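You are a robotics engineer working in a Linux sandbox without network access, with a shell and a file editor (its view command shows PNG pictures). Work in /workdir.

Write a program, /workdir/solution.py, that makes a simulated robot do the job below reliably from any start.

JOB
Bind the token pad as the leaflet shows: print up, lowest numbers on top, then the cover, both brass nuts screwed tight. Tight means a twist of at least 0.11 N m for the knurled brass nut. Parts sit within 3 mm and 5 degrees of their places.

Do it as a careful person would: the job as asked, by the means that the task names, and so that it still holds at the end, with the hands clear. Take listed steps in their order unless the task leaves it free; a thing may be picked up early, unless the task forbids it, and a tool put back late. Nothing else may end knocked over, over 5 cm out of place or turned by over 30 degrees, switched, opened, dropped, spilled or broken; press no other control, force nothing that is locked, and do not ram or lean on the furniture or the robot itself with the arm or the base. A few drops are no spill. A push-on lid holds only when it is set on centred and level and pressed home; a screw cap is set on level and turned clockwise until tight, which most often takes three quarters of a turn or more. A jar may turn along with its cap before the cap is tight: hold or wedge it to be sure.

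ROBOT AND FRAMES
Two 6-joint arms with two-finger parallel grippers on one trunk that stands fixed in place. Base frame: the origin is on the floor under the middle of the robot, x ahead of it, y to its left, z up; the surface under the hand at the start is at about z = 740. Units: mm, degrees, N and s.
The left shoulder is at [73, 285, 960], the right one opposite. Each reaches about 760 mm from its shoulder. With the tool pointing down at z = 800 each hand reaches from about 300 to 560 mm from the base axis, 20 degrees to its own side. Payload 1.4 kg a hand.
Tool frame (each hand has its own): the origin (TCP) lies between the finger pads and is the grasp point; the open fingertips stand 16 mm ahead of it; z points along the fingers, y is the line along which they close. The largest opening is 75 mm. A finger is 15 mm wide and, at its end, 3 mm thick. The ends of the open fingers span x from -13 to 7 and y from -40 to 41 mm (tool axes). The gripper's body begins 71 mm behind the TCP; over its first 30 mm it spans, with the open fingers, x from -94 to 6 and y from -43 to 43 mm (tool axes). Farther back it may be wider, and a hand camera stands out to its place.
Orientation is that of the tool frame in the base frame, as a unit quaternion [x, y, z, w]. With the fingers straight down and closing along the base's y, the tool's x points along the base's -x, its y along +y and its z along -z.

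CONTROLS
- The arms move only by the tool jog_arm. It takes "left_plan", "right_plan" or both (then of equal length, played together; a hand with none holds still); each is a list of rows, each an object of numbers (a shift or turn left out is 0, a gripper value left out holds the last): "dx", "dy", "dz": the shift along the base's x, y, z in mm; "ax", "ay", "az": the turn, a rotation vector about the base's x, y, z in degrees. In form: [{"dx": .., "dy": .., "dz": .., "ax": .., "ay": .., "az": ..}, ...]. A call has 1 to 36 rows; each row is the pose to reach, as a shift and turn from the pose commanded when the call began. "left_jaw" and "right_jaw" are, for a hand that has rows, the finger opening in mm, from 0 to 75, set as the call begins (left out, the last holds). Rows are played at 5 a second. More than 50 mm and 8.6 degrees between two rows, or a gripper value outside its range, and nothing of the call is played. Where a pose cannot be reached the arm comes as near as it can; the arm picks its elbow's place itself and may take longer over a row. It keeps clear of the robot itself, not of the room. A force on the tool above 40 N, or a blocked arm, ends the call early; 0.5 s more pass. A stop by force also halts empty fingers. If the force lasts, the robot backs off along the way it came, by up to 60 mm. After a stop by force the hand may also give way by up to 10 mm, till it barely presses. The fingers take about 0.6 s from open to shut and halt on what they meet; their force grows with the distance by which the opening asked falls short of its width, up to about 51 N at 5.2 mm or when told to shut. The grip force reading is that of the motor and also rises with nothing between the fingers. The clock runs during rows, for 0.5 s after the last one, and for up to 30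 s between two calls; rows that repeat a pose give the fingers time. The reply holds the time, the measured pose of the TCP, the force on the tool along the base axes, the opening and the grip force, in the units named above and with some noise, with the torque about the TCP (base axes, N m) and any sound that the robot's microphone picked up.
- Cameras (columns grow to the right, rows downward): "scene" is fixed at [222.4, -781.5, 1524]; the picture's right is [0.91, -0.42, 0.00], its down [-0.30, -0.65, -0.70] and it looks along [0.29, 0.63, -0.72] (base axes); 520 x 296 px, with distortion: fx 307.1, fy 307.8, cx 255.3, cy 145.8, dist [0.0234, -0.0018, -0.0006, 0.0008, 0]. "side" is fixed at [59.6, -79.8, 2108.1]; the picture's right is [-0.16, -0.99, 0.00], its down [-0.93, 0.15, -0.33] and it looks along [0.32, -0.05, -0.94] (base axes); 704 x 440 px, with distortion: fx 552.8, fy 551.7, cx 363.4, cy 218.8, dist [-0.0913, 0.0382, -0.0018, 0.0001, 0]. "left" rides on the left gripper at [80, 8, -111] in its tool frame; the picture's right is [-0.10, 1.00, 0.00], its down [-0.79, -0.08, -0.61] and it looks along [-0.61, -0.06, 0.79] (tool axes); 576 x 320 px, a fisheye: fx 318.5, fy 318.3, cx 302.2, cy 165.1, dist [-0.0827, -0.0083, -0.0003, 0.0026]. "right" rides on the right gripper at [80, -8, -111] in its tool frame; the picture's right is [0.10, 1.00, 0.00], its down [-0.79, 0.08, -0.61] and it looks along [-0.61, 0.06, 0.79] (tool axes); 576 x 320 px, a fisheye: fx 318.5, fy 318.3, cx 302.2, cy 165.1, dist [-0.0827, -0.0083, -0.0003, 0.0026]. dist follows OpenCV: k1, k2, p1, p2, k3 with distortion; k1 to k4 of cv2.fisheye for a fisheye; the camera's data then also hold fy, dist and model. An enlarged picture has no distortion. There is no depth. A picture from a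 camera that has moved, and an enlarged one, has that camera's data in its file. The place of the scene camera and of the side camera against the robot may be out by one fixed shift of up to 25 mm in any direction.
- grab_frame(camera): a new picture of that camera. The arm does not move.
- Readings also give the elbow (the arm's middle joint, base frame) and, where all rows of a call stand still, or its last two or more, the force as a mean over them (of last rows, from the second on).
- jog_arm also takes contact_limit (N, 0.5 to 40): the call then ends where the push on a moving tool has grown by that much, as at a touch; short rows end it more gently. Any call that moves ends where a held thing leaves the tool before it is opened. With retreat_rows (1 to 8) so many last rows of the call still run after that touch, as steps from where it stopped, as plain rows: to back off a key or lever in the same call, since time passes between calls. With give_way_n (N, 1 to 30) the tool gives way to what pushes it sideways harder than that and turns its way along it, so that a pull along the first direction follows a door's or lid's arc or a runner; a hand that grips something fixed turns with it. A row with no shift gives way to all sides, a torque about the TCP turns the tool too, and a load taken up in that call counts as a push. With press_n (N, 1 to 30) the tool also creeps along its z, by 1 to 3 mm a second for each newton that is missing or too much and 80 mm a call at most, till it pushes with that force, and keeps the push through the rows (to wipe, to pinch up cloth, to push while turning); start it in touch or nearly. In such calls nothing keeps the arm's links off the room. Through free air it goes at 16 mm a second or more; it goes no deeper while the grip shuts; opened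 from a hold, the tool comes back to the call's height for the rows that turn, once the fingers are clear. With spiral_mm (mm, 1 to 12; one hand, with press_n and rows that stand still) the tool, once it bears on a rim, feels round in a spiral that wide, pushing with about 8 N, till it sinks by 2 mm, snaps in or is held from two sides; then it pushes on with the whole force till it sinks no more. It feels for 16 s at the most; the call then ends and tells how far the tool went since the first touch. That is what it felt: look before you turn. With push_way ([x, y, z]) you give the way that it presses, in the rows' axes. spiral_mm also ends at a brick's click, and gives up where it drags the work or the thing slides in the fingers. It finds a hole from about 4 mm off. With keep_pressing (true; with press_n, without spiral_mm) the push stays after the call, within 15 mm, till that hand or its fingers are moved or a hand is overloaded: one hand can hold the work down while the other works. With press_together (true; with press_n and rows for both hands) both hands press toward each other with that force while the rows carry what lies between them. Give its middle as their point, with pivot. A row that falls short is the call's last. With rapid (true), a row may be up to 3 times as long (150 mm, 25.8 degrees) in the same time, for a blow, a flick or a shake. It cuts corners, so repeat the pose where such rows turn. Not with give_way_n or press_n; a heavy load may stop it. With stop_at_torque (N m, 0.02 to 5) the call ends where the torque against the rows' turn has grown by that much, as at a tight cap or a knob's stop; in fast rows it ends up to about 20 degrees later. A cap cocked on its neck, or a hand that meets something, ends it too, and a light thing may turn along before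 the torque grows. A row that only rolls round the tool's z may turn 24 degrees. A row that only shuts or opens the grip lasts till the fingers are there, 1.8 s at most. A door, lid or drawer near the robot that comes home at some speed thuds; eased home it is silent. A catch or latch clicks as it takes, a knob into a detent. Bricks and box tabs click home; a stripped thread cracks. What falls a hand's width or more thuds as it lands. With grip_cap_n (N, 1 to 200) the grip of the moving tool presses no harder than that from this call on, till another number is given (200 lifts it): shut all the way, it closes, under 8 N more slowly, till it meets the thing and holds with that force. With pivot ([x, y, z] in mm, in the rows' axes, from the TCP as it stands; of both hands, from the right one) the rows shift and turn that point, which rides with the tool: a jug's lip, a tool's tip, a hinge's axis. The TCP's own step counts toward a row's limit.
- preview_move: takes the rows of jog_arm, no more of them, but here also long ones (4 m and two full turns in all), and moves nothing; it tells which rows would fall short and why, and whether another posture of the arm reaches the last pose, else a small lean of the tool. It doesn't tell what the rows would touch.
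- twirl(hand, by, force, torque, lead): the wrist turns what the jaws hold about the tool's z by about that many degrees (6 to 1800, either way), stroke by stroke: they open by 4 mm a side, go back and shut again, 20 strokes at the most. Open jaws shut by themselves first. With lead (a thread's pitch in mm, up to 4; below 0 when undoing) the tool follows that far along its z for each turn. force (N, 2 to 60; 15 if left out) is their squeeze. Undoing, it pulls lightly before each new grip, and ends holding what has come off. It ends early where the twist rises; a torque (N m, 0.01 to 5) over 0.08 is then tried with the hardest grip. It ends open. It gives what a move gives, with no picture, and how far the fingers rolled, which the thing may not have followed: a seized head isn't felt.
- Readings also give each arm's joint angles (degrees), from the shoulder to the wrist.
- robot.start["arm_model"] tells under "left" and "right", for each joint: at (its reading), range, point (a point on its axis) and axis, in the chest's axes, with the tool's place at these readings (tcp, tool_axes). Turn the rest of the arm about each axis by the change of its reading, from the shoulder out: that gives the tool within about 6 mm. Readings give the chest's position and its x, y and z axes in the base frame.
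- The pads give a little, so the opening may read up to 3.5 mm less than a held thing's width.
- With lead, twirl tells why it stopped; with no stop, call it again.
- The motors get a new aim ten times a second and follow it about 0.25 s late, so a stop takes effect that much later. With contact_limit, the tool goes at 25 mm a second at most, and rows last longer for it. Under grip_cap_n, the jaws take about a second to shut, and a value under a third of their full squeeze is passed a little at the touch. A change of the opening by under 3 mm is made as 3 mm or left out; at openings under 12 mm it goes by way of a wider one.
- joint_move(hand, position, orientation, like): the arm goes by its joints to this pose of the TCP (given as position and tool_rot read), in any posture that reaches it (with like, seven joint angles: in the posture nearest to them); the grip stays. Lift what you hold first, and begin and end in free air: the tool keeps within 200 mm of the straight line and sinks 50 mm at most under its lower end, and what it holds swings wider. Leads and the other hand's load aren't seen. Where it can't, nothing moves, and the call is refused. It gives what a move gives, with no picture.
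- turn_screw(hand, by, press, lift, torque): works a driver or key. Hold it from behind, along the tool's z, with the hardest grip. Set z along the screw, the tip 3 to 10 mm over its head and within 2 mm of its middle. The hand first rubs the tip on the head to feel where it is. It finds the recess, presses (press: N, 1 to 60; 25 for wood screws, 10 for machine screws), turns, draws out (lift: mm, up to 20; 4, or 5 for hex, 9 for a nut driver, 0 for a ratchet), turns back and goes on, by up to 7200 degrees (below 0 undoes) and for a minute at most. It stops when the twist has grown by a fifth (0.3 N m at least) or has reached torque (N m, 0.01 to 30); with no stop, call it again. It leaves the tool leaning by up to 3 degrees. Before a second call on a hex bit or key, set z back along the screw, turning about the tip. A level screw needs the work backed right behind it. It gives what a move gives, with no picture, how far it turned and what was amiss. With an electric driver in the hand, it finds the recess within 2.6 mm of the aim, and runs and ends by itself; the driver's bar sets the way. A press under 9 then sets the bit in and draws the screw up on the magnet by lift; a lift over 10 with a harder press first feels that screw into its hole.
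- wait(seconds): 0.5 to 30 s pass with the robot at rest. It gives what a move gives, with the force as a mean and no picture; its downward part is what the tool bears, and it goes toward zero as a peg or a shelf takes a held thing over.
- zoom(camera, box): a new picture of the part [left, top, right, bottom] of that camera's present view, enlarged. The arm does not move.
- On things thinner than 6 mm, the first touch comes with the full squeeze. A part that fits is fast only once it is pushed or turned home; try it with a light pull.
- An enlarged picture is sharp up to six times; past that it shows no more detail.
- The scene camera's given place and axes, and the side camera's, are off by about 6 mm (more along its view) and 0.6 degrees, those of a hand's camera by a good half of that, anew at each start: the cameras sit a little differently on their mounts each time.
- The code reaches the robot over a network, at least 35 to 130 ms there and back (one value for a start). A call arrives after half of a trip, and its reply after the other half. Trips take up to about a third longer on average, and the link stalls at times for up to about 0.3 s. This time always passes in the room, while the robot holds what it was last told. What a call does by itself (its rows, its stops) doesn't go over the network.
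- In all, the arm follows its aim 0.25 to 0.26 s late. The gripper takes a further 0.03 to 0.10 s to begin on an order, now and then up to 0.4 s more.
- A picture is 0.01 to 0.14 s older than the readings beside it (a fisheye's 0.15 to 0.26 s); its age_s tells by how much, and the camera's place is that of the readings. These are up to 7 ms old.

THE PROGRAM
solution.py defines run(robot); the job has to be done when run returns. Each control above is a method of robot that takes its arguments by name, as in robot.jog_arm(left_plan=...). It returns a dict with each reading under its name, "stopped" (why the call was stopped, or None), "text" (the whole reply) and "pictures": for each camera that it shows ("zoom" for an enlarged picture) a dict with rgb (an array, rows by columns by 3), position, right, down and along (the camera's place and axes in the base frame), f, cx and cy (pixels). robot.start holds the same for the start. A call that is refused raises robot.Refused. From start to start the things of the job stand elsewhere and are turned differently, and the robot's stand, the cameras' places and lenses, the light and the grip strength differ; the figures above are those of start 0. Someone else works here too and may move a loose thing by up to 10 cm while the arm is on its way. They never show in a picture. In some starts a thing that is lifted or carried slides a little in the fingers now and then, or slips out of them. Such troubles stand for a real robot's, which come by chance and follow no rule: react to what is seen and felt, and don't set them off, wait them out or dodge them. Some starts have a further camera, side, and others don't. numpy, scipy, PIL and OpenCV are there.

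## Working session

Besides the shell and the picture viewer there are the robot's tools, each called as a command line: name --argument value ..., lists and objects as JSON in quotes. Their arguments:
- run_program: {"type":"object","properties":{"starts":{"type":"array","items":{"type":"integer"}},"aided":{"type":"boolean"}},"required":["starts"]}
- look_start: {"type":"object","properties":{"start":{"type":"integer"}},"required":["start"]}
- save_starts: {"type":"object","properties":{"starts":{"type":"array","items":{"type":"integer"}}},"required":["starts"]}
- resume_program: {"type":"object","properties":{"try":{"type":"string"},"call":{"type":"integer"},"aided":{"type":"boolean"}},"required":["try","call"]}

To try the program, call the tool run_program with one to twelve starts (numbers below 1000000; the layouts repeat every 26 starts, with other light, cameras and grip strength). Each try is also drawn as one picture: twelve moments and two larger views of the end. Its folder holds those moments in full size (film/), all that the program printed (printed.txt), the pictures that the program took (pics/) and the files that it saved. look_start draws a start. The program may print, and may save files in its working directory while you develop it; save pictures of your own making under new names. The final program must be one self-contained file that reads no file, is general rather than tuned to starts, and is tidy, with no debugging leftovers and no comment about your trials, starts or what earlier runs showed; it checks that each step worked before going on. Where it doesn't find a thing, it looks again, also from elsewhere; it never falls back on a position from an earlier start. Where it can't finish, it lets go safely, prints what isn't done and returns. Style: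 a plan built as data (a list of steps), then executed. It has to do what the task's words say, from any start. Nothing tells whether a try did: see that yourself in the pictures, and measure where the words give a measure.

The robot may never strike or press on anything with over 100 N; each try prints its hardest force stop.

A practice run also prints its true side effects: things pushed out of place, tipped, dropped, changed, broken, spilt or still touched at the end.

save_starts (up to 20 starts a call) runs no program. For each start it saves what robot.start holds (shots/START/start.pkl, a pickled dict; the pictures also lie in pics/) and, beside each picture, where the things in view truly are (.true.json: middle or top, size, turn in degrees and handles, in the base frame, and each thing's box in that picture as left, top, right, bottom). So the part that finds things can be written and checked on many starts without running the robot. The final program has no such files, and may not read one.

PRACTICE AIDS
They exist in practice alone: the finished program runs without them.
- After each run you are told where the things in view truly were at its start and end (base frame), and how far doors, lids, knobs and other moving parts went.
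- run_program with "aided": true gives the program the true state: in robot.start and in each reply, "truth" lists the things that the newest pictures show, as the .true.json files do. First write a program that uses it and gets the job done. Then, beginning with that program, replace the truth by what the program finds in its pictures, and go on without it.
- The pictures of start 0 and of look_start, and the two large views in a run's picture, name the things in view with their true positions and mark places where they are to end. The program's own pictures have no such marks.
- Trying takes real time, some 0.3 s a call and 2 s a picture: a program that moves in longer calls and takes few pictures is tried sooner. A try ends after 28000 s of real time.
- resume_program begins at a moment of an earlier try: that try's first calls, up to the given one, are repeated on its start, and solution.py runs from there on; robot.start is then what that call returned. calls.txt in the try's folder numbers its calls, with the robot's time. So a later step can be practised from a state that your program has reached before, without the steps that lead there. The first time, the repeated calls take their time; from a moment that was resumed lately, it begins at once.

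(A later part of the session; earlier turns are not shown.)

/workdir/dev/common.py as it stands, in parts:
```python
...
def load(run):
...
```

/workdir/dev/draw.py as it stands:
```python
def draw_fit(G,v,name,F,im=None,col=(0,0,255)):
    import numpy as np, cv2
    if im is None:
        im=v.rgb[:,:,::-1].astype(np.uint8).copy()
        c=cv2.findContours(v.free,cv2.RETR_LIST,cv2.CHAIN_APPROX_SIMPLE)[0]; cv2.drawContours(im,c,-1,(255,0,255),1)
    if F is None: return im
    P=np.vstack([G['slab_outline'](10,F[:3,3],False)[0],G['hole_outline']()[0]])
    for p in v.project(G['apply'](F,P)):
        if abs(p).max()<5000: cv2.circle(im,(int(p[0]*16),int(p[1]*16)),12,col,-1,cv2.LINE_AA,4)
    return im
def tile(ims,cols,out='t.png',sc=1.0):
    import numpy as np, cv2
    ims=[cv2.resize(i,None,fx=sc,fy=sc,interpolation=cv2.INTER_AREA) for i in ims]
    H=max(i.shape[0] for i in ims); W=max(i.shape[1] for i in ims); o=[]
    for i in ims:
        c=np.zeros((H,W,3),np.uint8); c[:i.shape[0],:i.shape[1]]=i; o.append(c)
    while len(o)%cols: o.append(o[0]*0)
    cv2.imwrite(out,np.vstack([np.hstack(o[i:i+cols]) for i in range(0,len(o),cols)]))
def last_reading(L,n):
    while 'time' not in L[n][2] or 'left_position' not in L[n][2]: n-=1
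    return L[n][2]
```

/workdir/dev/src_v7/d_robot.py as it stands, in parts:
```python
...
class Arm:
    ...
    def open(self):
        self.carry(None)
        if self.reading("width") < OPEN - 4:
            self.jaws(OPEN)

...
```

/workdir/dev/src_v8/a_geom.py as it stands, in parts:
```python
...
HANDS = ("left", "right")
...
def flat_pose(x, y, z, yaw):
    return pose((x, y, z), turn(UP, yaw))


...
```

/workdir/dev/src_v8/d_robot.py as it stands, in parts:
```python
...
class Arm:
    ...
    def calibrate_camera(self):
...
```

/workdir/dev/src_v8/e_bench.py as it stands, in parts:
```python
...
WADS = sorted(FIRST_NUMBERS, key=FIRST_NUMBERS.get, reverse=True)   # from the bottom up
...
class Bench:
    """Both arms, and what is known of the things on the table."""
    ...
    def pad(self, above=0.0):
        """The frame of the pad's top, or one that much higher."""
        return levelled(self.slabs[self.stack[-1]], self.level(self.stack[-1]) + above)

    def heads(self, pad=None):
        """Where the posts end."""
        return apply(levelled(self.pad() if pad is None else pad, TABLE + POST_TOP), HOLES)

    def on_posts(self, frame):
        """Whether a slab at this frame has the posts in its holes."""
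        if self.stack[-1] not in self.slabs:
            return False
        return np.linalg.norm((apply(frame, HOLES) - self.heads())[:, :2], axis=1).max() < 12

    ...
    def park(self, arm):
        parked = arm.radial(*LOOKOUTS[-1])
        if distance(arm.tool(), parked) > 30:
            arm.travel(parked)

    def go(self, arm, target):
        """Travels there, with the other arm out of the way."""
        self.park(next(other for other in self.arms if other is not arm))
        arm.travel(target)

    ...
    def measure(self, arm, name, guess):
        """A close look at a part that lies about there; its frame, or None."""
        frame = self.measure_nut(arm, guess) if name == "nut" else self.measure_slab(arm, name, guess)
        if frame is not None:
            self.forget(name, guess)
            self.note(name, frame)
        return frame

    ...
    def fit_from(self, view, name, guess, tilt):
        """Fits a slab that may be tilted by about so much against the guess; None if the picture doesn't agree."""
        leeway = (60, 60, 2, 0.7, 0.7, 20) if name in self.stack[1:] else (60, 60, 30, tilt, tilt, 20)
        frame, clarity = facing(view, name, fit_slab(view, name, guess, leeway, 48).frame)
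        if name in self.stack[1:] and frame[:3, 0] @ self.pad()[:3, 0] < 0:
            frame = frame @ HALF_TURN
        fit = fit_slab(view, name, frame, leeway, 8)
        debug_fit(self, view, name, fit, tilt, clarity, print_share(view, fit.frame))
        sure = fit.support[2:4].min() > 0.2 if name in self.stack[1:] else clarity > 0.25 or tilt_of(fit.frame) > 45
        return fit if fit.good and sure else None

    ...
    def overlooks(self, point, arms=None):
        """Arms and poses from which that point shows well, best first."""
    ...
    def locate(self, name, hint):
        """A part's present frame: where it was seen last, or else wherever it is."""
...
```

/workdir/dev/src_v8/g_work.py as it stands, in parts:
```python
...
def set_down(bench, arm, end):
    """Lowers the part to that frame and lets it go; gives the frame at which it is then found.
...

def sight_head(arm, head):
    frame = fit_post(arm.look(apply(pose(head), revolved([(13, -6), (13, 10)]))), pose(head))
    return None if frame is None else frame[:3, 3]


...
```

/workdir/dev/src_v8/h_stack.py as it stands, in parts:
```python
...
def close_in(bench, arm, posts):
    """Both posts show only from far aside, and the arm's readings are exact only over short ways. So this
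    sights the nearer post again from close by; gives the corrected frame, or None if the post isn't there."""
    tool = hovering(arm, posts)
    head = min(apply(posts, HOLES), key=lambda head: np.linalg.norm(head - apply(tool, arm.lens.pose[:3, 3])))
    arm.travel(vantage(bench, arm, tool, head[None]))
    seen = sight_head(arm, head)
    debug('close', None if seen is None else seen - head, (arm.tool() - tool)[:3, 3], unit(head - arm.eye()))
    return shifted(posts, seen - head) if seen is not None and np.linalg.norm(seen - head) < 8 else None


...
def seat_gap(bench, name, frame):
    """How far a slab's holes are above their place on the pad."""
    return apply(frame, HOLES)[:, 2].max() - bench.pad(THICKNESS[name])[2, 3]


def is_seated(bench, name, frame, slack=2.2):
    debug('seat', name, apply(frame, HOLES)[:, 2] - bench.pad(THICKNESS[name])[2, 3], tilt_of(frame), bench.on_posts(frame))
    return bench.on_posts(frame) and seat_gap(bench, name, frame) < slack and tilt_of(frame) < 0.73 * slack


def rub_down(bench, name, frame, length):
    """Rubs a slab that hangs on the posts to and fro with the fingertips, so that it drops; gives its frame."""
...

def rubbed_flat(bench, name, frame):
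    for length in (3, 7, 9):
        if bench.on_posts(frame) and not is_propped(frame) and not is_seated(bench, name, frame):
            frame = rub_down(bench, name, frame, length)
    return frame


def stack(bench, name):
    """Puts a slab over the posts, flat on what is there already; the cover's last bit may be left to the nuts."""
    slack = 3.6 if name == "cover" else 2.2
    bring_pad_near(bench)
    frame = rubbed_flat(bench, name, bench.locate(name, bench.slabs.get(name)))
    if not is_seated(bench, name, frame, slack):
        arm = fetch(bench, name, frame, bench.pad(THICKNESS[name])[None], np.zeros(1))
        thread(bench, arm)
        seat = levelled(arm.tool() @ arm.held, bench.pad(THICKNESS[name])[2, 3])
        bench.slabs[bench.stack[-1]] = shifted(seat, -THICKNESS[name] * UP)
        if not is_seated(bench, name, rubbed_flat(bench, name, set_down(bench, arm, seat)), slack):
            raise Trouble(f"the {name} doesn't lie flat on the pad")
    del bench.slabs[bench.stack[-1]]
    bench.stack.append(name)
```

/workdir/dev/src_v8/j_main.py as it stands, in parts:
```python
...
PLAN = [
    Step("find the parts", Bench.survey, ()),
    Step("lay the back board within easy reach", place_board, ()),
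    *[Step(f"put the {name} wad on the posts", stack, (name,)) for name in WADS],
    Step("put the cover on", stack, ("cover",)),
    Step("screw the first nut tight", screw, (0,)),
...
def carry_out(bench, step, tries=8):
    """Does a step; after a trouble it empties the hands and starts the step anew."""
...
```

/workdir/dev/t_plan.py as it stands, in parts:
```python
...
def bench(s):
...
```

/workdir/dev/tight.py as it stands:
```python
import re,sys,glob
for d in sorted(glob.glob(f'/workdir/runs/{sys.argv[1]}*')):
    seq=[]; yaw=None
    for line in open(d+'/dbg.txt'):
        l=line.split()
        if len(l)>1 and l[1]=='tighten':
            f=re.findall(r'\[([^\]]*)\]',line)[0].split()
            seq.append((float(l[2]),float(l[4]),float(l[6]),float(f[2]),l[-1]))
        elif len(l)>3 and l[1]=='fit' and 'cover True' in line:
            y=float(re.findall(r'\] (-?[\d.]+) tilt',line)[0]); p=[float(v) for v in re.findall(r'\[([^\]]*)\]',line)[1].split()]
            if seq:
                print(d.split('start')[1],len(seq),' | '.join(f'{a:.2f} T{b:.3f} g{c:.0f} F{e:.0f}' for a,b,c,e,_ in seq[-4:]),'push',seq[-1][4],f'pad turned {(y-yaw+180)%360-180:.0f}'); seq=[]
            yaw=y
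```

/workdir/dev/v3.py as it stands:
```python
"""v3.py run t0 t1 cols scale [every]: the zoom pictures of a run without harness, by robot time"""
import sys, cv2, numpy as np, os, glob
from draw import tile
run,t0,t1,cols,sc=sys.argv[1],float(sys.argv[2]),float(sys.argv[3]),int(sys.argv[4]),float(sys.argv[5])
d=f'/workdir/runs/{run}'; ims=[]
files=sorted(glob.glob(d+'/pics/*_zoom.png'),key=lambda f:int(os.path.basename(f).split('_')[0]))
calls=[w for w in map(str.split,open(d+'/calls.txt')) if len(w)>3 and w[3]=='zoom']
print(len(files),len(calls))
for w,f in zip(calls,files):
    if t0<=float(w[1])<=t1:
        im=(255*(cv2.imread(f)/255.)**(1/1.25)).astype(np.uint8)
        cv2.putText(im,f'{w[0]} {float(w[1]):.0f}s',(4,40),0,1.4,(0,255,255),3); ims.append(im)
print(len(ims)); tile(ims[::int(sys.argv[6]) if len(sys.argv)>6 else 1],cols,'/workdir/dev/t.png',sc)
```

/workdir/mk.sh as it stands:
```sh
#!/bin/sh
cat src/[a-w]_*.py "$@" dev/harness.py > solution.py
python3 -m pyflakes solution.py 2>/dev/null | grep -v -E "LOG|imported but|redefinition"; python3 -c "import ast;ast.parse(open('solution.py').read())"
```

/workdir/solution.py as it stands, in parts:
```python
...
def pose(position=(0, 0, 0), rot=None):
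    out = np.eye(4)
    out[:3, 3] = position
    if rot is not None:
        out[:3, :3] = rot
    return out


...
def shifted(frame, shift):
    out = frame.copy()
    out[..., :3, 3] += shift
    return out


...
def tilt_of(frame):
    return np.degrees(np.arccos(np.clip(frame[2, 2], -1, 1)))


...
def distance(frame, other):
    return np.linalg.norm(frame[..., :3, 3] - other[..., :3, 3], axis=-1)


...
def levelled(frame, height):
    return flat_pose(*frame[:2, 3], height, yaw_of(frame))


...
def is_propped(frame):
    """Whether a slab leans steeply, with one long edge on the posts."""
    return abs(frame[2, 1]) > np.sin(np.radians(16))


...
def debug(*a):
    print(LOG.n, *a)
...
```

```bash
cd /workdir && python3 - <<'E'
from dev.sub import sub
sub('src/h_stack.py',
('def is_seated(bench, name, frame, slack=2.2):','def is_seated(bench, name, frame, gap=2.2, tilt=1.6):'),
('seat_gap(bench, name, frame) < slack and tilt_of(frame) < 0.73 * slack','seat_gap(bench, name, frame) < gap and tilt_of(frame) < tilt'),
('''def rubbed_flat(bench, name, frame):
    for length in (3, 7, 9):
        if bench.on_posts(frame) and not is_propped(frame) and not is_seated(bench, name, frame):
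            frame = rub_down(bench, name, frame, length)
    return frame
''','''def track_pad(bench, name, frame):
    """The pad may have been moved along with a slab that lies on it: it has if both posts show in the holes."""
    if bench.on_posts(frame) or not -2.2 < seat_gap(bench, name, frame) < 5 or tilt_of(frame) > 5:
        return
    unseen = bench.heads(frame)
    for arm, tool in itertools.islice(bench.overlooks(frame[:3, 3]), 3):
        bench.go(arm, tool)
        unseen = [head for head in unseen if sight_head(arm, head, 7) is None]
        debug('track', len(unseen))
        if not unseen:
            bench.slabs[bench.stack[-1]] = levelled(frame, bench.pad()[2, 3])
            return


def rubbed_flat(bench, name, frame):
    track_pad(bench, name, frame)
    for length in (3, 7):
        if bench.on_posts(frame) and not is_propped(frame) and not is_seated(bench, name, frame):
            frame = rub_down(bench, name, frame, length)
            track_pad(bench, name, frame)
    return frame
'''),
('slack = 3.6 if name == "cover" else 2.2','slack = dict(gap=4.5, tilt=4.8) if name == "cover" else {}'),
('is_seated(bench, name, frame, slack)','is_seated(bench, name, frame, **slack)'),
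('set_down(bench, arm, seat)), slack)','set_down(bench, arm, seat)), **slack)'),
('''    seen = sight_head(arm, head)
''','''    seen = sight_head(arm, head, 8)
'''),
('return shifted(posts, seen - head) if seen is not None and np.linalg.norm(seen - head) < 8 else None','return None if seen is None else shifted(posts, seen - head)'))
sub('src/g_work.py',
('''def sight_head(arm, head):
''','''def sight_head(arm, head, within=np.inf):
    """Where a post's head is, or None if none shows so near to that point."""
'''),
('    return None if frame is None else frame[:3, 3]\n','    return None if frame is None or distance(frame, pose(head)) > within else frame[:3, 3]\n'))
sub('src/i_nuts.py',('''        seen = sight_head(arm, head)
        if seen is not None and np.linalg.norm(seen - head) < 8:''','''        seen = sight_head(arm, head, 8)
        if seen is not None:'''))
sub('src/e_bench.py',
('''        leeway = (60, 60, 2, 0.7, 0.7, 20) if name in self.stack[1:] else (60, 60, 30, tilt, tilt, 20)
''','''        stacked = name in self.stack[1:]
        rise, tilt = (2, np.clip(tilt_of(self.slabs[name]), 0.7, 4)) if stacked else (30, tilt)
        leeway = (60, 60, rise, tilt, tilt, 20)
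'''),
('if name in self.stack[1:] and frame[:3, 0]','if stacked and frame[:3, 0]'),
('> 0.2 if name in self.stack[1:] else','> 0.2 if stacked else'))
E
./mk.sh; grep -c "" solution.py; cd dev;  python3 v3.py 067_start78 900 1250 8 0.29
```

```text
2261
227 227
24
```

View /workdir/dev/t.png

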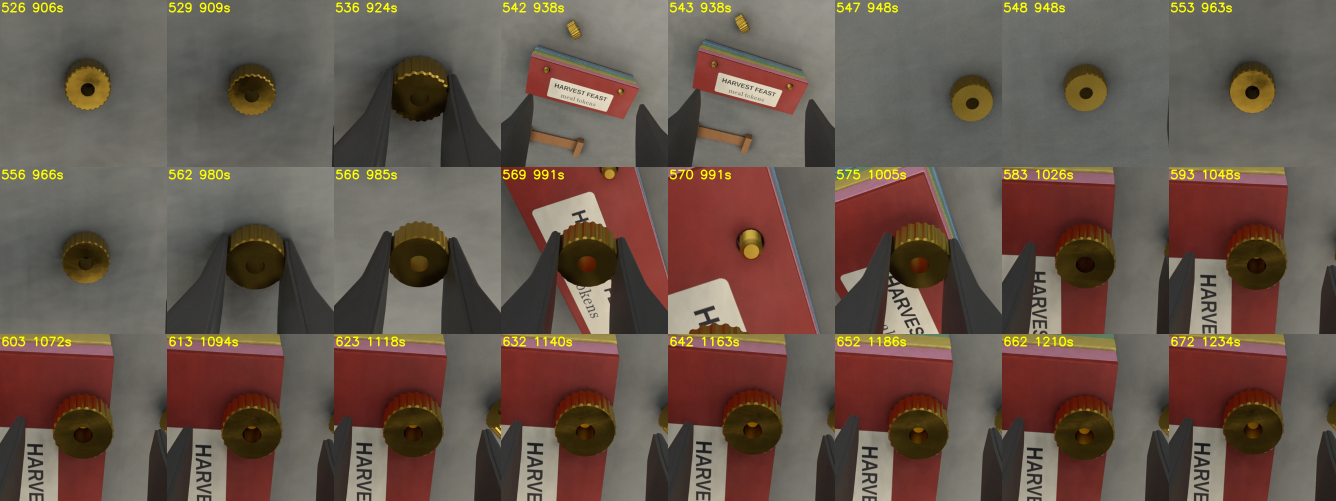

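```bash
cd /workdir/dev;  python3 v3.py 067_start78 770 905 7 0.33; sed -n '362,366p' ../runs/067_start74/calls.txt; cd ..; cat > dev/x30.py <<'E'

def run(robot):
    robot.start = {**robot.start, 'arm_model': MODEL, 'pictures': {h: robot.grab_frame(camera=h)['pictures'][h] for h in HANDS}}
    b = Bench(robot)
    b.stack = ['board', *WADS]
    b.slabs['pink'] = flat_pose(*PAD)
    for arm in b.arms[::-1]:
        b.park(arm)
    b.arms[1].calibrate_camera()
    b.stack.append('cover'); b.slabs['cover'] = flat_pose(*PAD)
    b.locate('cover', b.pad())
    for arm, tool in b.overlooks(b.pad()[:3, 3], b.arms[1:]):
        b.go(arm, tool); b.measure(arm, 'cover', b.pad())
    b.stack.pop(); b.slabs['pink'] = shifted(b.slabs['cover'], [14, 10, -3])
    debug('GO')
    carry_out(b, PLAN[6], 1)
E
python3 - <<'E'
import pickle,glob
L=pickle.load(open('/workdir/runs/047_start48/log.pkl','rb'))
open('/workdir/dev/x30.py','a').write('MODEL = %r\nPAD = (463, -104, 783.7, 64)\n'%L[0][2]['arm_model'])
E
./mk.sh dev/x30.py; sed -n '422,426p' runs/067_start74/calls.txt
```

```text
227 227
17
362 605.8 s wait
363 606.9 s wait
364 606.9 s zoom
365 609.5 s jog_arm
366 615.6 s jog_arm
422 700.8 s jog_arm
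423 706.2 s jog_arm
424 707.2 s wait
425 707.3 s zoom
426 709.6 s jog_arm
```

View /workdir/dev/t.png

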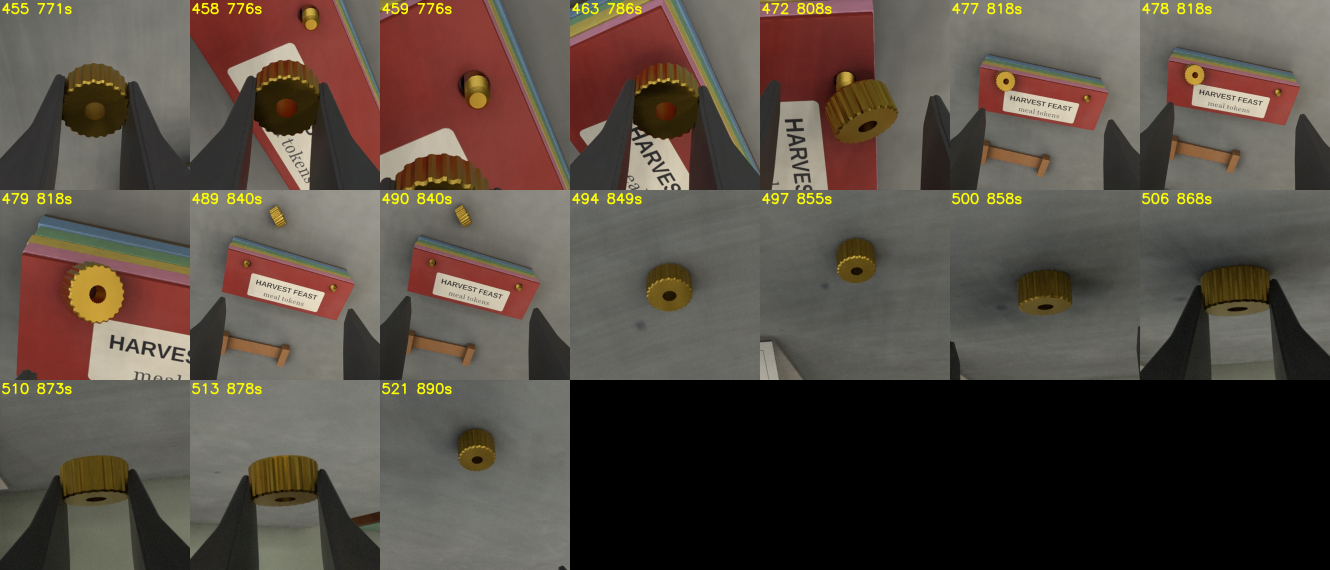

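resume_program --try "067_start74" --call 424

```text
start 74: the program ran to its end; ended at 766 s after 37 calls; force stops 0; side effects: none; picture: runs/069_start74/film.png
truly, at the start (base frame, mm): back board middle [463.0, -104.0, 767.0], turned 64.0 degrees; blue token wad middle [603.0, 103.0, 745.0], turned -25.0 degrees; green token wad middle [368.0, -287.0, 745.0], turned -88.0 degrees; yellow token wad middle [394.0, 68.0, 745.0], turned -170.0 degrees; pink token wad middle [615.0, -313.0, 745.0], turned -148.0 degrees; red pad cover middle [572.0, -116.0, 755.0], turned -89.0 degrees; knurled brass nut middle [466.0, 321.0, 745.0], turned 39.0 degrees; knurled brass nut middle [307.0, -362.0, 745.0], turned -15.0 degrees; cover rest middle [572.0, -116.0, 747.0], turned -89.0 degrees
truly, at the end (base frame, mm): back board middle [439.0, -101.0, 767.0], turned 117.0 degrees; blue token wad middle [439.0, -101.0, 749.0], turned 116.0 degrees; green token wad middle [439.0, -100.0, 759.0], turned 117.0 degrees; yellow token wad middle [440.0, -101.0, 769.0], turned 116.0 degrees; pink token wad middle [439.0, -100.0, 779.0], turned 116.0 degrees; red pad cover middle [439.0, -102.0, 785.0], turned 116.0 degrees; knurled brass nut middle [466.0, 321.0, 745.0], turned 39.0 degrees; knurled brass nut middle [307.0, -362.0, 745.0], turned -15.0 degrees; cover rest middle [572.0, -116.0, 747.0], turned -89.0 degrees; leaflet middle [820.0, -56.0, 873.0], turned -86.0 degrees
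real 46 calls 37
```

```bash
cd /workdir; sed -n '/GO/,$p' runs/069_start74/dbg.txt | cut -c1-150; grep -h "RESULT nut" runs/0{40,47,55,64}_*/dbg.txt | sed 's/.*nut \[//; s/\].*//' | awk '{printf "%.1f/%.1f ", sqrt($1*$1+$2*$2), $3}'; echo; grep -c "isn't on its post" runs/0{38,40,47,55,64,67}_*/printed.txt | grep -v ":0"
```

```text
29 GO
32 fit cover True [1.   0.62 1.   0.93 0.44 0.44] [ 441.51 -101.41  786.54] 116.07 tilt 0.24 [6.   1.   0.09]
35 round [ 448.26 -155.1   795.  ] tilt 0.0 score 0.95 found 1.0 err 0.082
36 round [402.76 -61.82 795.  ] tilt 0.0 score 0.95 found 1.0 err 0.074
36 track 0
36 seat cover [-0.38  0.06] 0.24140568973858834 True
36 seat cover [-0.38  0.06] 0.24140568973858834 True
36 seat cover [-0.38  0.06] 0.24140568973858834 True
37 CHECKPOINT cover6 37
real 46 calls 37
0.9/3.3 0.3/3.1 0.3/2.4 0.3/3.4 0.3/2.5 0.7/4.0 0.5/2.5 0.4/2.7 0.4/1.9 0.9/2.8 0.9/2.2 0.5/4.5 0.9/3.4 0.2/1.9 0.7/2.2 0.8/3.6 0.8/2.1 0.8/2.9 0.4/2.5 0.4/3.5 1.1/2.8 1.0/3.4 0.3/2.7 0.7/3.9 1.0/1.8 0.5/2.1 0.8/2.6 0.3/2.9 2.3/1.5 1.2/3.1 0.6/3.1 0.3/1.8 0.5/2.2 0.9/2.8 0.4/2.2 0.4/1.6 1.1/2.5 0.3/3.1 1.5/2.0 0.3/3.3 0.5/2.1 0.5/3.0 0.5/2.3 0.9/2.5 0.7/3.0 0.2/2.3 0.6/2.4 0.7/3.6 0.3/4.0 0.4/3.3 1.7/3.5 0.4/2.2 0.8/2.6 1.2/3.5 0.7/2.6 0.7/3.0 1.1/2.6 0.5/4.7 0.9/2.9 0.6/2.5 0.1/2.7 0.7/2.2 0.5/2.3 1.2/2.9 0.6/3.2 0.3/3.2 0.3/2.8 0.4/2.3 0.5/2.6 
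runs/067_start78/printed.txt:1
```

```bash
cd /workdir; ./mk.sh
```

```text
(no output)
```

run_program --starts '[81,82,83,84,85,86,87,89,90,91,92,93]'

```text
start 81: the program ran to its end; ended at 1655 s after 939 calls; force stops 0; side effects: none; picture: runs/070_start81/film.png
truly, at the start (base frame, mm): back board middle [437.0, -53.0, 767.0], turned 28.0 degrees; blue token wad middle [600.0, 133.0, 745.0], turned 114.0 degrees; green token wad middle [434.0, -371.0, 745.0], turned -137.0 degrees; yellow token wad middle [424.0, 179.0, 745.0], turned 168.0 degrees; pink token wad middle [593.0, -268.0, 745.0], turned 118.0 degrees; red pad cover middle [582.0, -77.0, 755.0], turned -104.0 degrees; knurled brass nut middle [504.0, 326.0, 745.0], turned 44.0 degrees; knurled brass nut middle [368.0, -251.0, 745.0], turned -129.0 degrees; cover rest middle [582.0, -77.0, 747.0], turned -104.0 degrees
truly, at the end (base frame, mm): back board middle [427.0, -64.0, 767.0], turned 102.0 degrees; blue token wad middle [426.0, -64.0, 749.0], turned 102.0 degrees; green token wad middle [427.0, -64.0, 759.0], turned 102.0 degrees; yellow token wad middle [426.0, -64.0, 769.0], turned 102.0 degrees; pink token wad middle [426.0, -64.0, 779.0], turned 102.0 degrees; red pad cover middle [426.0, -64.0, 785.0], turned 102.0 degrees; knurled brass nut middle [399.0, -17.0, 792.0], turned -39.0 degrees; knurled brass nut middle [421.0, -119.0, 792.0], turned -29.0 degrees
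Done: the pad is bound
real 2344 calls 939

start 82: the program ran to its end; ended at 1447 s after 835 calls; force stops 0; side effects: none; picture: runs/070_start82/film.png
truly, at the start (base frame, mm): back board middle [306.0, -128.0, 767.0], turned -129.0 degrees; blue token wad middle [628.0, 156.0, 745.0], turned -88.0 degrees; green token wad middle [553.0, -471.0, 745.0], turned 143.0 degrees; yellow token wad middle [435.0, 115.0, 745.0], turned 90.0 degrees; pink token wad middle [576.0, -175.0, 745.0], turned 118.0 degrees; red pad cover middle [610.0, -10.0, 755.0], turned -90.0 degrees; knurled brass nut middle [457.0, 386.0, 745.0], turned 126.0 degrees; knurled brass nut middle [457.0, -80.0, 745.0], turned -7.0 degrees; cover rest middle [610.0, -10.0, 747.0], turned -90.0 degrees
truly, at the end (base frame, mm): back board middle [307.0, -112.0, 767.0], turned -140.0 degrees; blue token wad middle [307.0, -113.0, 749.0], turned -140.0 degrees; green token wad middle [307.0, -112.0, 759.0], turned -140.0 degrees; yellow token wad middle [307.0, -112.0, 769.0], turned -140.0 degrees; pink token wad middle [307.0, -113.0, 779.0], turned -140.0 degrees; red pad cover middle [307.0, -112.0, 785.0], turned -140.0 degrees; knurled brass nut middle [278.0, -159.0, 792.0], turned -70.0 degrees; knurled brass nut middle [358.0, -92.0, 792.0], turned -50.0 degrees
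Trouble: the yellow isn't where it was
Done: the pad is bound
real 2029 calls 835

start 83: the program ran to its end; ended at 1589 s after 936 calls; force stops 0; side effects: none; picture: runs/070_start83/film.png
truly, at the start (base frame, mm): back board middle [401.0, -98.0, 767.0], turned 176.0 degrees; blue token wad middle [661.0, 211.0, 745.0], turned -8.0 degrees; green token wad middle [552.0, -244.0, 745.0], turned -176.0 degrees; yellow token wad middle [383.0, 189.0, 745.0], turned 125.0 degrees; pink token wad middle [506.0, -500.0, 745.0], turned 9.0 degrees; red pad cover middle [573.0, 6.0, 755.0], turned -59.0 degrees; knurled brass nut middle [675.0, 294.0, 745.0], turned -161.0 degrees; knurled brass nut middle [520.0, -178.0, 745.0], turned -29.0 degrees; cover rest middle [573.0, 6.0, 747.0], turned -59.0 degrees
truly, at the end (base frame, mm): back board middle [424.0, -72.0, 767.0], turned 163.0 degrees; blue token wad middle [425.0, -72.0, 749.0], turned 163.0 degrees; green token wad middle [424.0, -71.0, 759.0], turned 164.0 degrees; yellow token wad middle [424.0, -71.0, 769.0], turned 164.0 degrees; pink token wad middle [424.0, -72.0, 779.0], turned 163.0 degrees; red pad cover middle [425.0, -72.0, 785.0], turned 163.0 degrees; knurled brass nut middle [370.0, -73.0, 792.0], turned -143.0 degrees; knurled brass nut middle [469.0, -103.0, 792.0], turned -77.0 degrees
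Trouble: the blue isn't where it was
Done: the pad is bound
real 2266 calls 936

start 84: the program ran to its end; ended at 2042 s after 1143 calls; force stops 0; side effects: none; picture: runs/070_start84/film.png
truly, at the start (base frame, mm): back board middle [480.0, -13.0, 767.0], turned 172.0 degrees; blue token wad middle [525.0, 298.0, 745.0], turned -128.0 degrees; green token wad middle [345.0, -125.0, 745.0], turned -98.0 degrees; yellow token wad middle [348.0, 117.0, 745.0], turned -135.0 degrees; pink token wad middle [599.0, -290.0, 745.0], turned -52.0 degrees; red pad cover middle [634.0, 21.0, 755.0], turned -103.0 degrees; knurled brass nut middle [570.0, 187.0, 745.0], turned -154.0 degrees; knurled brass nut middle [509.0, -147.0, 745.0], turned 101.0 degrees; cover rest middle [634.0, 21.0, 747.0], turned -103.0 degrees
truly, at the end (base frame, mm): back board middle [472.0, 101.0, 767.0], turned 29.0 degrees; blue token wad middle [471.0, 101.0, 749.0], turned 29.0 degrees; green token wad middle [471.0, 101.0, 759.0], turned 29.0 degrees; yellow token wad middle [471.0, 101.0, 769.0], turned 29.0 degrees; pink token wad middle [471.0, 101.0, 779.0], turned 29.0 degrees; red pad cover middle [471.0, 101.0, 785.0], turned 29.0 degrees; knurled brass nut middle [418.0, 91.0, 792.0], turned -45.0 degrees; knurled brass nut middle [509.0, 141.0, 792.0], turned 159.0 degrees
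Trouble: the board slipped from the left hand
Trouble: the blue has slid to the fingers' ends
Trouble: the blue slipped from the left hand
Trouble: the pink slipped from the left hand
Trouble: the pad lies out of the hands' reach
Done: the pad is bound
real 2672 calls 1143

start 85: the program ran to its end; ended at 1712 s after 932 calls; force stops 0; side effects: none; picture: runs/070_start85/film.png
truly, at the start (base frame, mm): back board middle [545.0, -218.0, 767.0], turned -58.0 degrees; blue token wad middle [693.0, 317.0, 745.0], turned -72.0 degrees; green token wad middle [459.0, -35.0, 745.0], turned -54.0 degrees; yellow token wad middle [543.0, 173.0, 745.0], turned -139.0 degrees; pink token wad middle [415.0, -384.0, 745.0], turned 84.0 degrees; red pad cover middle [578.0, -26.0, 755.0], turned -87.0 degrees; knurled brass nut middle [390.0, 358.0, 745.0], turned 106.0 degrees; knurled brass nut middle [610.0, -364.0, 745.0], turned -57.0 degrees; cover rest middle [578.0, -26.0, 747.0], turned -87.0 degrees
truly, at the end (base frame, mm): back board middle [428.0, -182.0, 767.0], turned -67.0 degrees; blue token wad middle [428.0, -182.0, 749.0], turned -66.0 degrees; green token wad middle [428.0, -182.0, 759.0], turned -66.0 degrees; yellow token wad middle [428.0, -182.0, 769.0], turned -66.0 degrees; pink token wad middle [428.0, -182.0, 779.0], turned -66.0 degrees; red pad cover middle [427.0, -181.0, 785.0], turned -67.0 degrees; knurled brass nut middle [464.0, -223.0, 792.0], turned 69.0 degrees; knurled brass nut middle [423.0, -127.0, 792.0], turned -93.0 degrees
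Done: the pad is bound
real 2336 calls 932

start 86: the program ran to its end; ended at 1483 s after 830 calls; force stops 0; side effects: none; picture: runs/070_start86/film.png
truly, at the start (base frame, mm): back board middle [374.0, -71.0, 767.0], turned -126.0 degrees; blue token wad middle [528.0, 329.0, 745.0], turned 178.0 degrees; green token wad middle [395.0, -280.0, 745.0], turned 41.0 degrees; yellow token wad middle [345.0, 124.0, 745.0], turned -80.0 degrees; pink token wad middle [636.0, -545.0, 745.0], turned 127.0 degrees; red pad cover middle [520.0, -50.0, 755.0], turned -106.0 degrees; knurled brass nut middle [560.0, 108.0, 745.0], turned 23.0 degrees; knurled brass nut middle [502.0, -366.0, 745.0], turned -48.0 degrees; cover rest middle [520.0, -50.0, 747.0], turned -106.0 degrees
truly, at the end (base frame, mm): back board middle [392.0, -51.0, 767.0], turned -135.0 degrees; blue token wad middle [392.0, -51.0, 749.0], turned -135.0 degrees; green token wad middle [392.0, -51.0, 759.0], turned -135.0 degrees; yellow token wad middle [392.0, -51.0, 769.0], turned -135.0 degrees; pink token wad middle [392.0, -51.0, 779.0], turned -135.0 degrees; red pad cover middle [392.0, -51.0, 785.0], turned -135.0 degrees; knurled brass nut middle [441.0, -27.0, 792.0], turned -126.0 degrees; knurled brass nut middle [367.0, -100.0, 792.0], turned -38.0 degrees
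Done: the pad is bound
real 2056 calls 830

start 87: the program ran to its end; ended at 1500 s after 872 calls; force stops 0; side effects: none; picture: runs/070_start87/film.png
truly, at the start (base frame, mm): back board middle [509.0, -59.0, 767.0], turned 99.0 degrees; blue token wad middle [540.0, 213.0, 745.0], turned 31.0 degrees; green token wad middle [416.0, -325.0, 745.0], turned -174.0 degrees; yellow token wad middle [364.0, -122.0, 745.0], turned -157.0 degrees; pink token wad middle [656.0, -317.0, 745.0], turned -78.0 degrees; red pad cover middle [618.0, -6.0, 755.0], turned -74.0 degrees; knurled brass nut middle [345.0, 94.0, 745.0], turned -20.0 degrees; knurled brass nut middle [480.0, -182.0, 745.0], turned 54.0 degrees; cover rest middle [618.0, -6.0, 747.0], turned -74.0 degrees
truly, at the end (base frame, mm): back board middle [353.0, -1.0, 767.0], turned 30.0 degrees; blue token wad middle [353.0, -1.0, 749.0], turned 30.0 degrees; green token wad middle [354.0, -1.0, 759.0], turned 30.0 degrees; yellow token wad middle [353.0, -2.0, 769.0], turned 30.0 degrees; pink token wad middle [354.0, -1.0, 779.0], turned 30.0 degrees; red pad cover middle [353.0, -2.0, 785.0], turned 30.0 degrees; knurled brass nut middle [300.0, -13.0, 792.0], turned -94.0 degrees; knurled brass nut middle [390.0, 40.0, 792.0], turned -157.0 degrees
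Done: the pad is bound
real 2073 calls 872

start 89: the program ran to its end; ended at 1560 s after 873 calls; force stops 0; side effects: none; picture: runs/070_start89/film.png
truly, at the start (base frame, mm): back board middle [426.0, -150.0, 767.0], turned -3.0 degrees; blue token wad middle [647.0, 250.0, 745.0], turned -86.0 degrees; green token wad middle [433.0, -289.0, 745.0], turned -25.0 degrees; yellow token wad middle [436.0, 142.0, 745.0], turned -37.0 degrees; pink token wad middle [449.0, -25.0, 745.0], turned 100.0 degrees; red pad cover middle [642.0, 16.0, 755.0], turned -124.0 degrees; knurled brass nut middle [502.0, 298.0, 745.0], turned 61.0 degrees; knurled brass nut middle [637.0, -139.0, 745.0], turned 114.0 degrees
truly, at the end (base frame, mm): back board middle [440.0, -154.0, 767.0], turned -22.0 degrees; blue token wad middle [439.0, -154.0, 749.0], turned -22.0 degrees; green token wad middle [439.0, -154.0, 759.0], turned -22.0 degrees; yellow token wad middle [440.0, -154.0, 769.0], turned -22.0 degrees; pink token wad middle [440.0, -154.0, 779.0], turned -22.0 degrees; red pad cover middle [440.0, -153.0, 785.0], turned -22.0 degrees; knurled brass nut middle [494.0, -157.0, 792.0], turned -150.0 degrees; knurled brass nut middle [398.0, -119.0, 792.0], turned 58.0 degrees
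Done: the pad is bound
real 2221 calls 873

start 90: the program ran to its end; ended at 1661 s after 906 calls; force stops 0; side effects: none; picture: runs/070_start90/film.png
truly, at the start (base frame, mm): back board middle [336.0, 1.0, 767.0], turned 27.0 degrees; blue token wad middle [597.0, 194.0, 745.0], turned -41.0 degrees; green token wad middle [425.0, -122.0, 745.0], turned -169.0 degrees; yellow token wad middle [402.0, 300.0, 745.0], turned 76.0 degrees; pink token wad middle [609.0, -202.0, 745.0], turned 81.0 degrees; red pad cover middle [602.0, 26.0, 755.0], turned -79.0 degrees; knurled brass nut middle [516.0, 16.0, 745.0], turned -52.0 degrees; knurled brass nut middle [543.0, -395.0, 745.0], turned -86.0 degrees
truly, at the end (base frame, mm): back board middle [341.0, -13.0, 767.0], turned 20.0 degrees; blue token wad middle [341.0, -13.0, 749.0], turned 19.0 degrees; green token wad middle [341.0, -13.0, 759.0], turned 19.0 degrees; yellow token wad middle [341.0, -13.0, 769.0], turned 19.0 degrees; pink token wad middle [341.0, -13.0, 779.0], turned 19.0 degrees; red pad cover middle [341.0, -13.0, 785.0], turned 19.0 degrees; knurled brass nut middle [286.0, -15.0, 792.0], turned 27.0 degrees; knurled brass nut middle [384.0, 20.0, 792.0], turned 107.0 degrees
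Trouble: the nut slipped from the left hand
Done: the pad is bound
real 2238 calls 906

start 91: the program ran to its end; ended at 1475 s after 862 calls; force stops 0; side effects: none; picture: runs/070_start91/film.png
truly, at the start (base frame, mm): back board middle [472.0, -68.0, 767.0], turned 180.0 degrees; blue token wad middle [498.0, 115.0, 745.0], turned 0.0 degrees; green token wad middle [334.0, -229.0, 745.0], turned -180.0 degrees; yellow token wad middle [322.0, 166.0, 745.0], turned 9.0 degrees; pink token wad middle [663.0, -285.0, 745.0], turned 140.0 degrees; red pad cover middle [614.0, -112.0, 755.0], turned -97.0 degrees; knurled brass nut middle [499.0, 210.0, 745.0], turned -6.0 degrees; knurled brass nut middle [441.0, -155.0, 745.0], turned 78.0 degrees; cover rest middle [614.0, -112.0, 747.0], turned -97.0 degrees
truly, at the end (base frame, mm): back board middle [370.0, -15.0, 767.0], turned -90.0 degrees; blue token wad middle [370.0, -16.0, 749.0], turned -90.0 degrees; green token wad middle [370.0, -15.0, 759.0], turned -90.0 degrees; yellow token wad middle [370.0, -15.0, 769.0], turned -90.0 degrees; pink token wad middle [370.0, -15.0, 779.0], turned -90.0 degrees; red pad cover middle [369.0, -15.0, 785.0], turned -90.0 degrees; knurled brass nut middle [387.0, -68.0, 792.0], turned 88.0 degrees; knurled brass nut middle [387.0, 36.0, 792.0], turned 151.0 degrees
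Done: the pad is bound
real 2074 calls 862

start 92: the program ran to its end; ended at 1722 s after 978 calls; force stops 0; side effects: none; picture: runs/070_start92/film.png
truly, at the start (base frame, mm): back board middle [482.0, -190.0, 767.0], turned -93.0 degrees; blue token wad middle [665.0, 80.0, 745.0], turned 161.0 degrees; green token wad middle [489.0, -477.0, 745.0], turned -71.0 degrees; yellow token wad middle [337.0, -20.0, 745.0], turned 11.0 degrees; pink token wad middle [628.0, -400.0, 745.0], turned 72.0 degrees; red pad cover middle [607.0, -90.0, 755.0], turned -80.0 degrees; knurled brass nut middle [485.0, -43.0, 745.0], turned -89.0 degrees; knurled brass nut middle [465.0, -328.0, 745.0], turned 79.0 degrees
truly, at the end (base frame, mm): back board middle [458.0, -162.0, 767.0], turned 106.0 degrees; blue token wad middle [458.0, -162.0, 749.0], turned 106.0 degrees; green token wad middle [459.0, -162.0, 759.0], turned 107.0 degrees; yellow token wad middle [458.0, -162.0, 769.0], turned 107.0 degrees; pink token wad middle [458.0, -162.0, 779.0], turned 107.0 degrees; red pad cover middle [458.0, -161.0, 785.0], turned 107.0 degrees; knurled brass nut middle [457.0, -216.0, 792.0], turned 22.0 degrees; knurled brass nut middle [427.0, -117.0, 792.0], turned -95.0 degrees
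Trouble: the green slipped from the right hand
Trouble: the green has slid to the fingers' ends
Trouble: the nut slipped from the right hand
Done: the pad is bound
real 2319 calls 978

start 93: the program ran to its end; ended at 1446 s after 865 calls; force stops 0; side effects: none; picture: runs/070_start93/film.png
truly, at the start (base frame, mm): back board middle [400.0, -106.0, 767.0], turned -121.0 degrees; blue token wad middle [571.0, 43.0, 745.0], turned -75.0 degrees; green token wad middle [483.0, -292.0, 745.0], turned 29.0 degrees; yellow token wad middle [563.0, 222.0, 745.0], turned 64.0 degrees; pink token wad middle [682.0, -455.0, 745.0], turned -176.0 degrees; red pad cover middle [664.0, -89.0, 755.0], turned -93.0 degrees; knurled brass nut middle [394.0, 76.0, 745.0], turned 125.0 degrees; knurled brass nut middle [663.0, -270.0, 745.0], turned 132.0 degrees; cover rest middle [664.0, -89.0, 747.0], turned -93.0 degrees
truly, at the end (base frame, mm): back board middle [407.0, -93.0, 767.0], turned -128.0 degrees; blue token wad middle [407.0, -93.0, 749.0], turned -128.0 degrees; green token wad middle [407.0, -93.0, 759.0], turned -128.0 degrees; yellow token wad middle [407.0, -93.0, 769.0], turned -128.0 degrees; pink token wad middle [407.0, -93.0, 779.0], turned -128.0 degrees; red pad cover middle [407.0, -92.0, 785.0], turned -128.0 degrees; knurled brass nut middle [453.0, -62.0, 792.0], turned 50.0 degrees; knurled brass nut middle [388.0, -144.0, 792.0], turned 136.0 degrees
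Trouble: the pink isn't where it was
Done: the pad is bound
real 2047 calls 865
```

```bash
cd /workdir; ls runs | tail -3; python3 dev/tight.py 070 | cut -c1-160; awk '/CHECKPOINT pink5/,/CHECKPOINT second8/' runs/070_start84/dbg.txt | grep -E "Trouble|slide|rub|drag|CHECK|fit cover|move" | cut -c1-160 | tail -40; grep -E "site" runs/070_start84/dbg.txt
```

```text
070_start91
070_start92
070_start93
81 21 5.99 T0.030 g4 F24 | 6.02 T0.088 g4 F24 | 6.04 T0.125 g4 F25 | 6.07 T0.182 g3 F23 push 67 pad turned -5
81 34 6.36 T0.047 g1 F22 | 6.38 T0.075 g5 F16 | 6.40 T0.158 g4 F21 | 6.43 T0.175 g4 F21 push 70 pad turned -12
82 20 5.96 T0.035 g4 F24 | 5.99 T0.098 g3 F22 | 6.01 T0.157 g3 F24 | 6.04 T0.232 g3 F24 push 52 pad turned -4
82 22 6.02 T0.045 g6 F25 | 6.05 T0.067 g6 F24 | 6.07 T0.122 g5 F24 | 6.10 T0.197 g5 F24 push 33 pad turned -6
83 35 6.38 T0.145 g1 F24 | 6.41 T0.095 g4 F18 | 6.43 T0.153 g4 F23 | 6.45 T0.180 g4 F23 push 68 pad turned -5
83 21 5.99 T0.010 g6 F22 | 6.02 T0.073 g5 F22 | 6.04 T0.110 g6 F23 | 6.07 T0.183 g5 F23 push 52 pad turned -9
84 22 6.01 T0.135 g2 F24 | 6.04 T0.163 g1 F24 | 6.06 T0.148 g4 F20 | 6.08 T0.170 g3 F22 push 69 pad turned -23
84 21 5.99 T0.043 g5 F20 | 6.02 T0.077 g4 F21 | 6.04 T0.160 g4 F20 | 6.07 T0.257 g3 F19 push 70 pad turned -14
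85 19 5.94 T-0.012 g5 F22 | 5.96 T0.030 g5 F22 | 5.99 T0.137 g5 F22 | 6.01 T0.165 g4 F21 push 52 pad turned -3
85 20 5.96 T-0.015 g3 F23 | 5.99 T0.053 g3 F23 | 6.02 T0.110 g2 F22 | 6.04 T0.222 g2 F23 push 58 pad turned -4
86 19 5.94 T0.047 g5 F22 | 5.96 T0.087 g5 F23 | 5.99 T0.150 g5 F21 | 6.01 T0.218 g5 F22 push 70 pad turned -5
86 19 5.94 T0.025 g7 F22 | 5.97 T0.058 g7 F22 | 5.99 T0.118 g6 F24 | 6.02 T0.177 g6 F23 push 52 pad turned -4
87 20 5.97 T0.042 g5 F22 | 5.99 T0.077 g5 F21 | 6.02 T0.125 g5 F23 | 6.04 T0.178 g4 F23 push 61 pad turned -6
87 19 5.94 T-0.020 g6 F22 | 5.96 T0.000 g6 F22 | 5.99 T0.102 g5 F22 | 6.01 T0.180 g5 F21 push 70 pad turned -4
89 22 6.02 T0.035 g6 F24 | 6.04 T0.093 g6 F22 | 6.07 T0.158 g6 F23 | 6.09 T0.228 g5 F24 push 48 pad turned -12
89 20 5.96 T-0.023 g3 F22 | 5.99 T0.027 g2 F22 | 6.01 T0.102 g2 F24 | 6.04 T0.177 g2 F24 push 70 pad turned -6
90 21 5.99 T0.022 g5 F22 | 6.02 T0.083 g5 F23 | 6.04 T0.102 g5 F22 | 6.07 T0.177 g5 F22 push 56 pad turned -1
90 19 5.94 T0.035 g4 F22 | 5.96 T0.048 g3 F21 | 5.99 T0.095 g3 F21 | 6.01 T0.168 g2 F21 push 70 pad turned -6
91 19 5.93 T0.040 g7 F23 | 5.96 T0.050 g6 F22 | 5.98 T0.138 g6 F22 | 6.01 T0.172 g6 F22 push 70 pad turned -6
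91 20 5.96 T0.027 g6 F22 | 5.99 T0.072 g7 F25 | 6.02 T0.143 g6 F24 | 6.04 T0.217 g6 F24 push 59 pad turned -5
92 19 5.94 T0.043 g7 F22 | 5.96 T0.097 g7 F22 | 5.99 T0.122 g7 F23 | 6.01 T0.208 g6 F23 push 59 pad turned -4
92 20 5.96 T0.010 g6 F24 | 5.99 T0.045 g6 F22 | 6.02 T0.107 g6 F25 | 6.04 T0.172 g6 F25 push 64 pad turned -9
93 19 5.94 T0.045 g4 F25 | 5.96 T0.063 g4 F22 | 5.99 T0.072 g4 F23 | 6.01 T0.163 g3 F23 push 70 pad turned -5
93 19 5.94 T-0.030 g5 F24 | 5.96 T0.013 g4 F23 | 5.99 T0.095 g4 F23 | 6.01 T0.162 g4 F23 push 49 pad turned -3
555 fit cover True [1.   1.   1.   1.   0.69 0.44] [462.21  87.75 788.75] 59.94 tilt 2.88 [6.   1.   0.11]
559 rub [ 0.3  -0.45 -0.49 -0.05 -0.04 -0.14] [-0.4  0.8  4. ]
561 drag [-2.6  1.5  0. ] [-3.85  2.34 -1.34] [ 1.5 -0.5  2.5]
564 drag [ 2.6 -1.5  0. ] [ 2.82 -1.84 -0.29] [-2.4  1.4  2. ]
566 drag [1.5 2.6 0. ] [ 5.87  5.16 -0.11] [-2.9  1.1  2.3]
568 drag [-1.5 -2.6  0. ] [-0.75 -4.18  0.3 ] [1.9 1.1 4.4]
571 drag [-2.6  1.5  0. ] [-3.91  2.05  0.2 ] [ 3.5 -0.8  2.8]
575 drag [ 2.6 -1.5  0. ] [ 4.07 -3.7  -0.4 ] [-2.7  3.3  2.7]
581 fit cover True [0.5  1.   0.98 0.95 0.31 0.56] [463.25  86.96 787.  ] 59.48 tilt 0.15 [6.   1.   0.11]
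582 CHECKPOINT cover6 582
585 fit cover True [0.54 1.   0.91 0.95 0.19 0.31] [463.22  87.27 786.82] 59.51 tilt 0.23 [0.7  1.   0.11]
589 move nut True left 25 grip [0.  0.  8.5] 240 0 to [422.19  51.08 806.  ] 0 stance 0
825 fit cover True [0.88 0.92 0.66 0.98 0.   0.38] [482.87  67.22 786.43] 36.02 tilt 0.1 [0.7  0.94 0.13]
828 CHECKPOINT first7 828
832 fit cover True [0.46 1.   0.57 1.   0.   0.69] [483.25  66.99 786.48] 36.05 tilt 0.16 [0.7  0.53 0.12]
832 slide cover left 34 grip [20.  0. 16.] 0 by [-65.78  23.94   0.  ] [ 69.75 139.36]
836 rub [-0.33 -0.09  0.03 -0.31 -0.56 -0.04] [ 1.2 -1.1  6.2]
837 drag [-65.78  23.94   0.  ] [-66.92  26.73 -10.21] [-1.8  2.1  0.2]
843 fit cover True [0.25 1.   0.66 1.   0.19 0.38] [478.89  68.77 786.26] 36.89 tilt 0.26 [0.7  1.   0.13]
846 fit cover True [0.29 1.   0.55 1.   0.12 0.62] [479.06  68.54 786.71] 36.77 tilt 0.2 [0.7  0.5  0.12]
846 slide cover left 24 grip [20.  0. 16.] 0 by [-42.29  15.39   0.  ] [ 74.66 119.39]
850 rub [ 0.81 -0.83 -0.06 -0.23 -0.32 -0.09] [-2.1  1.4  4.9]
854 drag [-42.29  15.39   0.  ] [-43.67  15.85  -0.77] [ 2.3 -1.5  2.5]
860 fit cover True [0.21 1.   0.61 1.   0.   0.62] [475.78  70.19 786.5 ] 37.23 tilt 0.06 [0.7  1.   0.13]
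863 fit cover True [0.42 1.   0.55 1.   0.   0.69] [475.78  70.01 786.47] 37.26 tilt 0.24 [0.7  0.5  0.12]
863 slide cover left 22 grip [20.  0. 16.] 0 by [-34.47  28.93   0.  ] [ 78.6  120.25]
867 rub [-0.8   0.02 -0.43 -0.11 -0.37  0.18] [-3.2  1.9  5.1]
871 drag [-34.47  28.93   0.  ] [-35.18  32.57  -0.8 ] [ 1.8 -1.   4. ]
877 fit cover True [0.92 0.62 0.66 0.95 0.   0.44] [473.44  73.23 786.29] 39.39 tilt 0.13 [0.7  1.   0.13]
881 fit cover True [0.29 1.   0.66 1.   0.   0.81] [473.84  72.98 786.56] 39.42 tilt 0.2 [0.7  0.5  0.12]
881 slide cover left 20 grip [20.  0. 16.] 0 by [-34.47  28.93   0.  ] [ 82.83 125.22]
885 rub [ 0.17 -0.21 -0.34  0.4  -0.33  0.21] [ 1.8 -0.2  5.9]
889 drag [-34.47  28.93   0.  ] [-35.23  31.68  -0.35] [ 2.  -2.3  5.3]
895 fit cover True [0.83 0.62 0.68 0.95 0.12 0.5 ] [470.72  76.97 786.62] 42.35 tilt 0.16 [0.7  1.   0.13]
Trouble: the pad lies out of the hands' reach
898 fit cover True [0.21 0.96 0.61 1.   0.   0.69] [471.23  76.9  786.77] 42.5 tilt 0.06 [0.7  0.56 0.13]
904 move nut False right 38 grip [0.  0.  8.5] 280 0 to [370. -60. 751.] 100 stance 0
930 move nut True left 29 grip [0.  0.  8.5] 300 0 to [498.08 124.57 806.  ] -60 stance 0
1137 fit cover True [0.17 1.   0.66 1.   0.   0.  ] [471.41  99.77 787.62] 28.59 tilt 1.09 [0.7  0.51 0.14]
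1141 CHECKPOINT second8 1141
99 site inf
119 site inf
147 site 0.0
```

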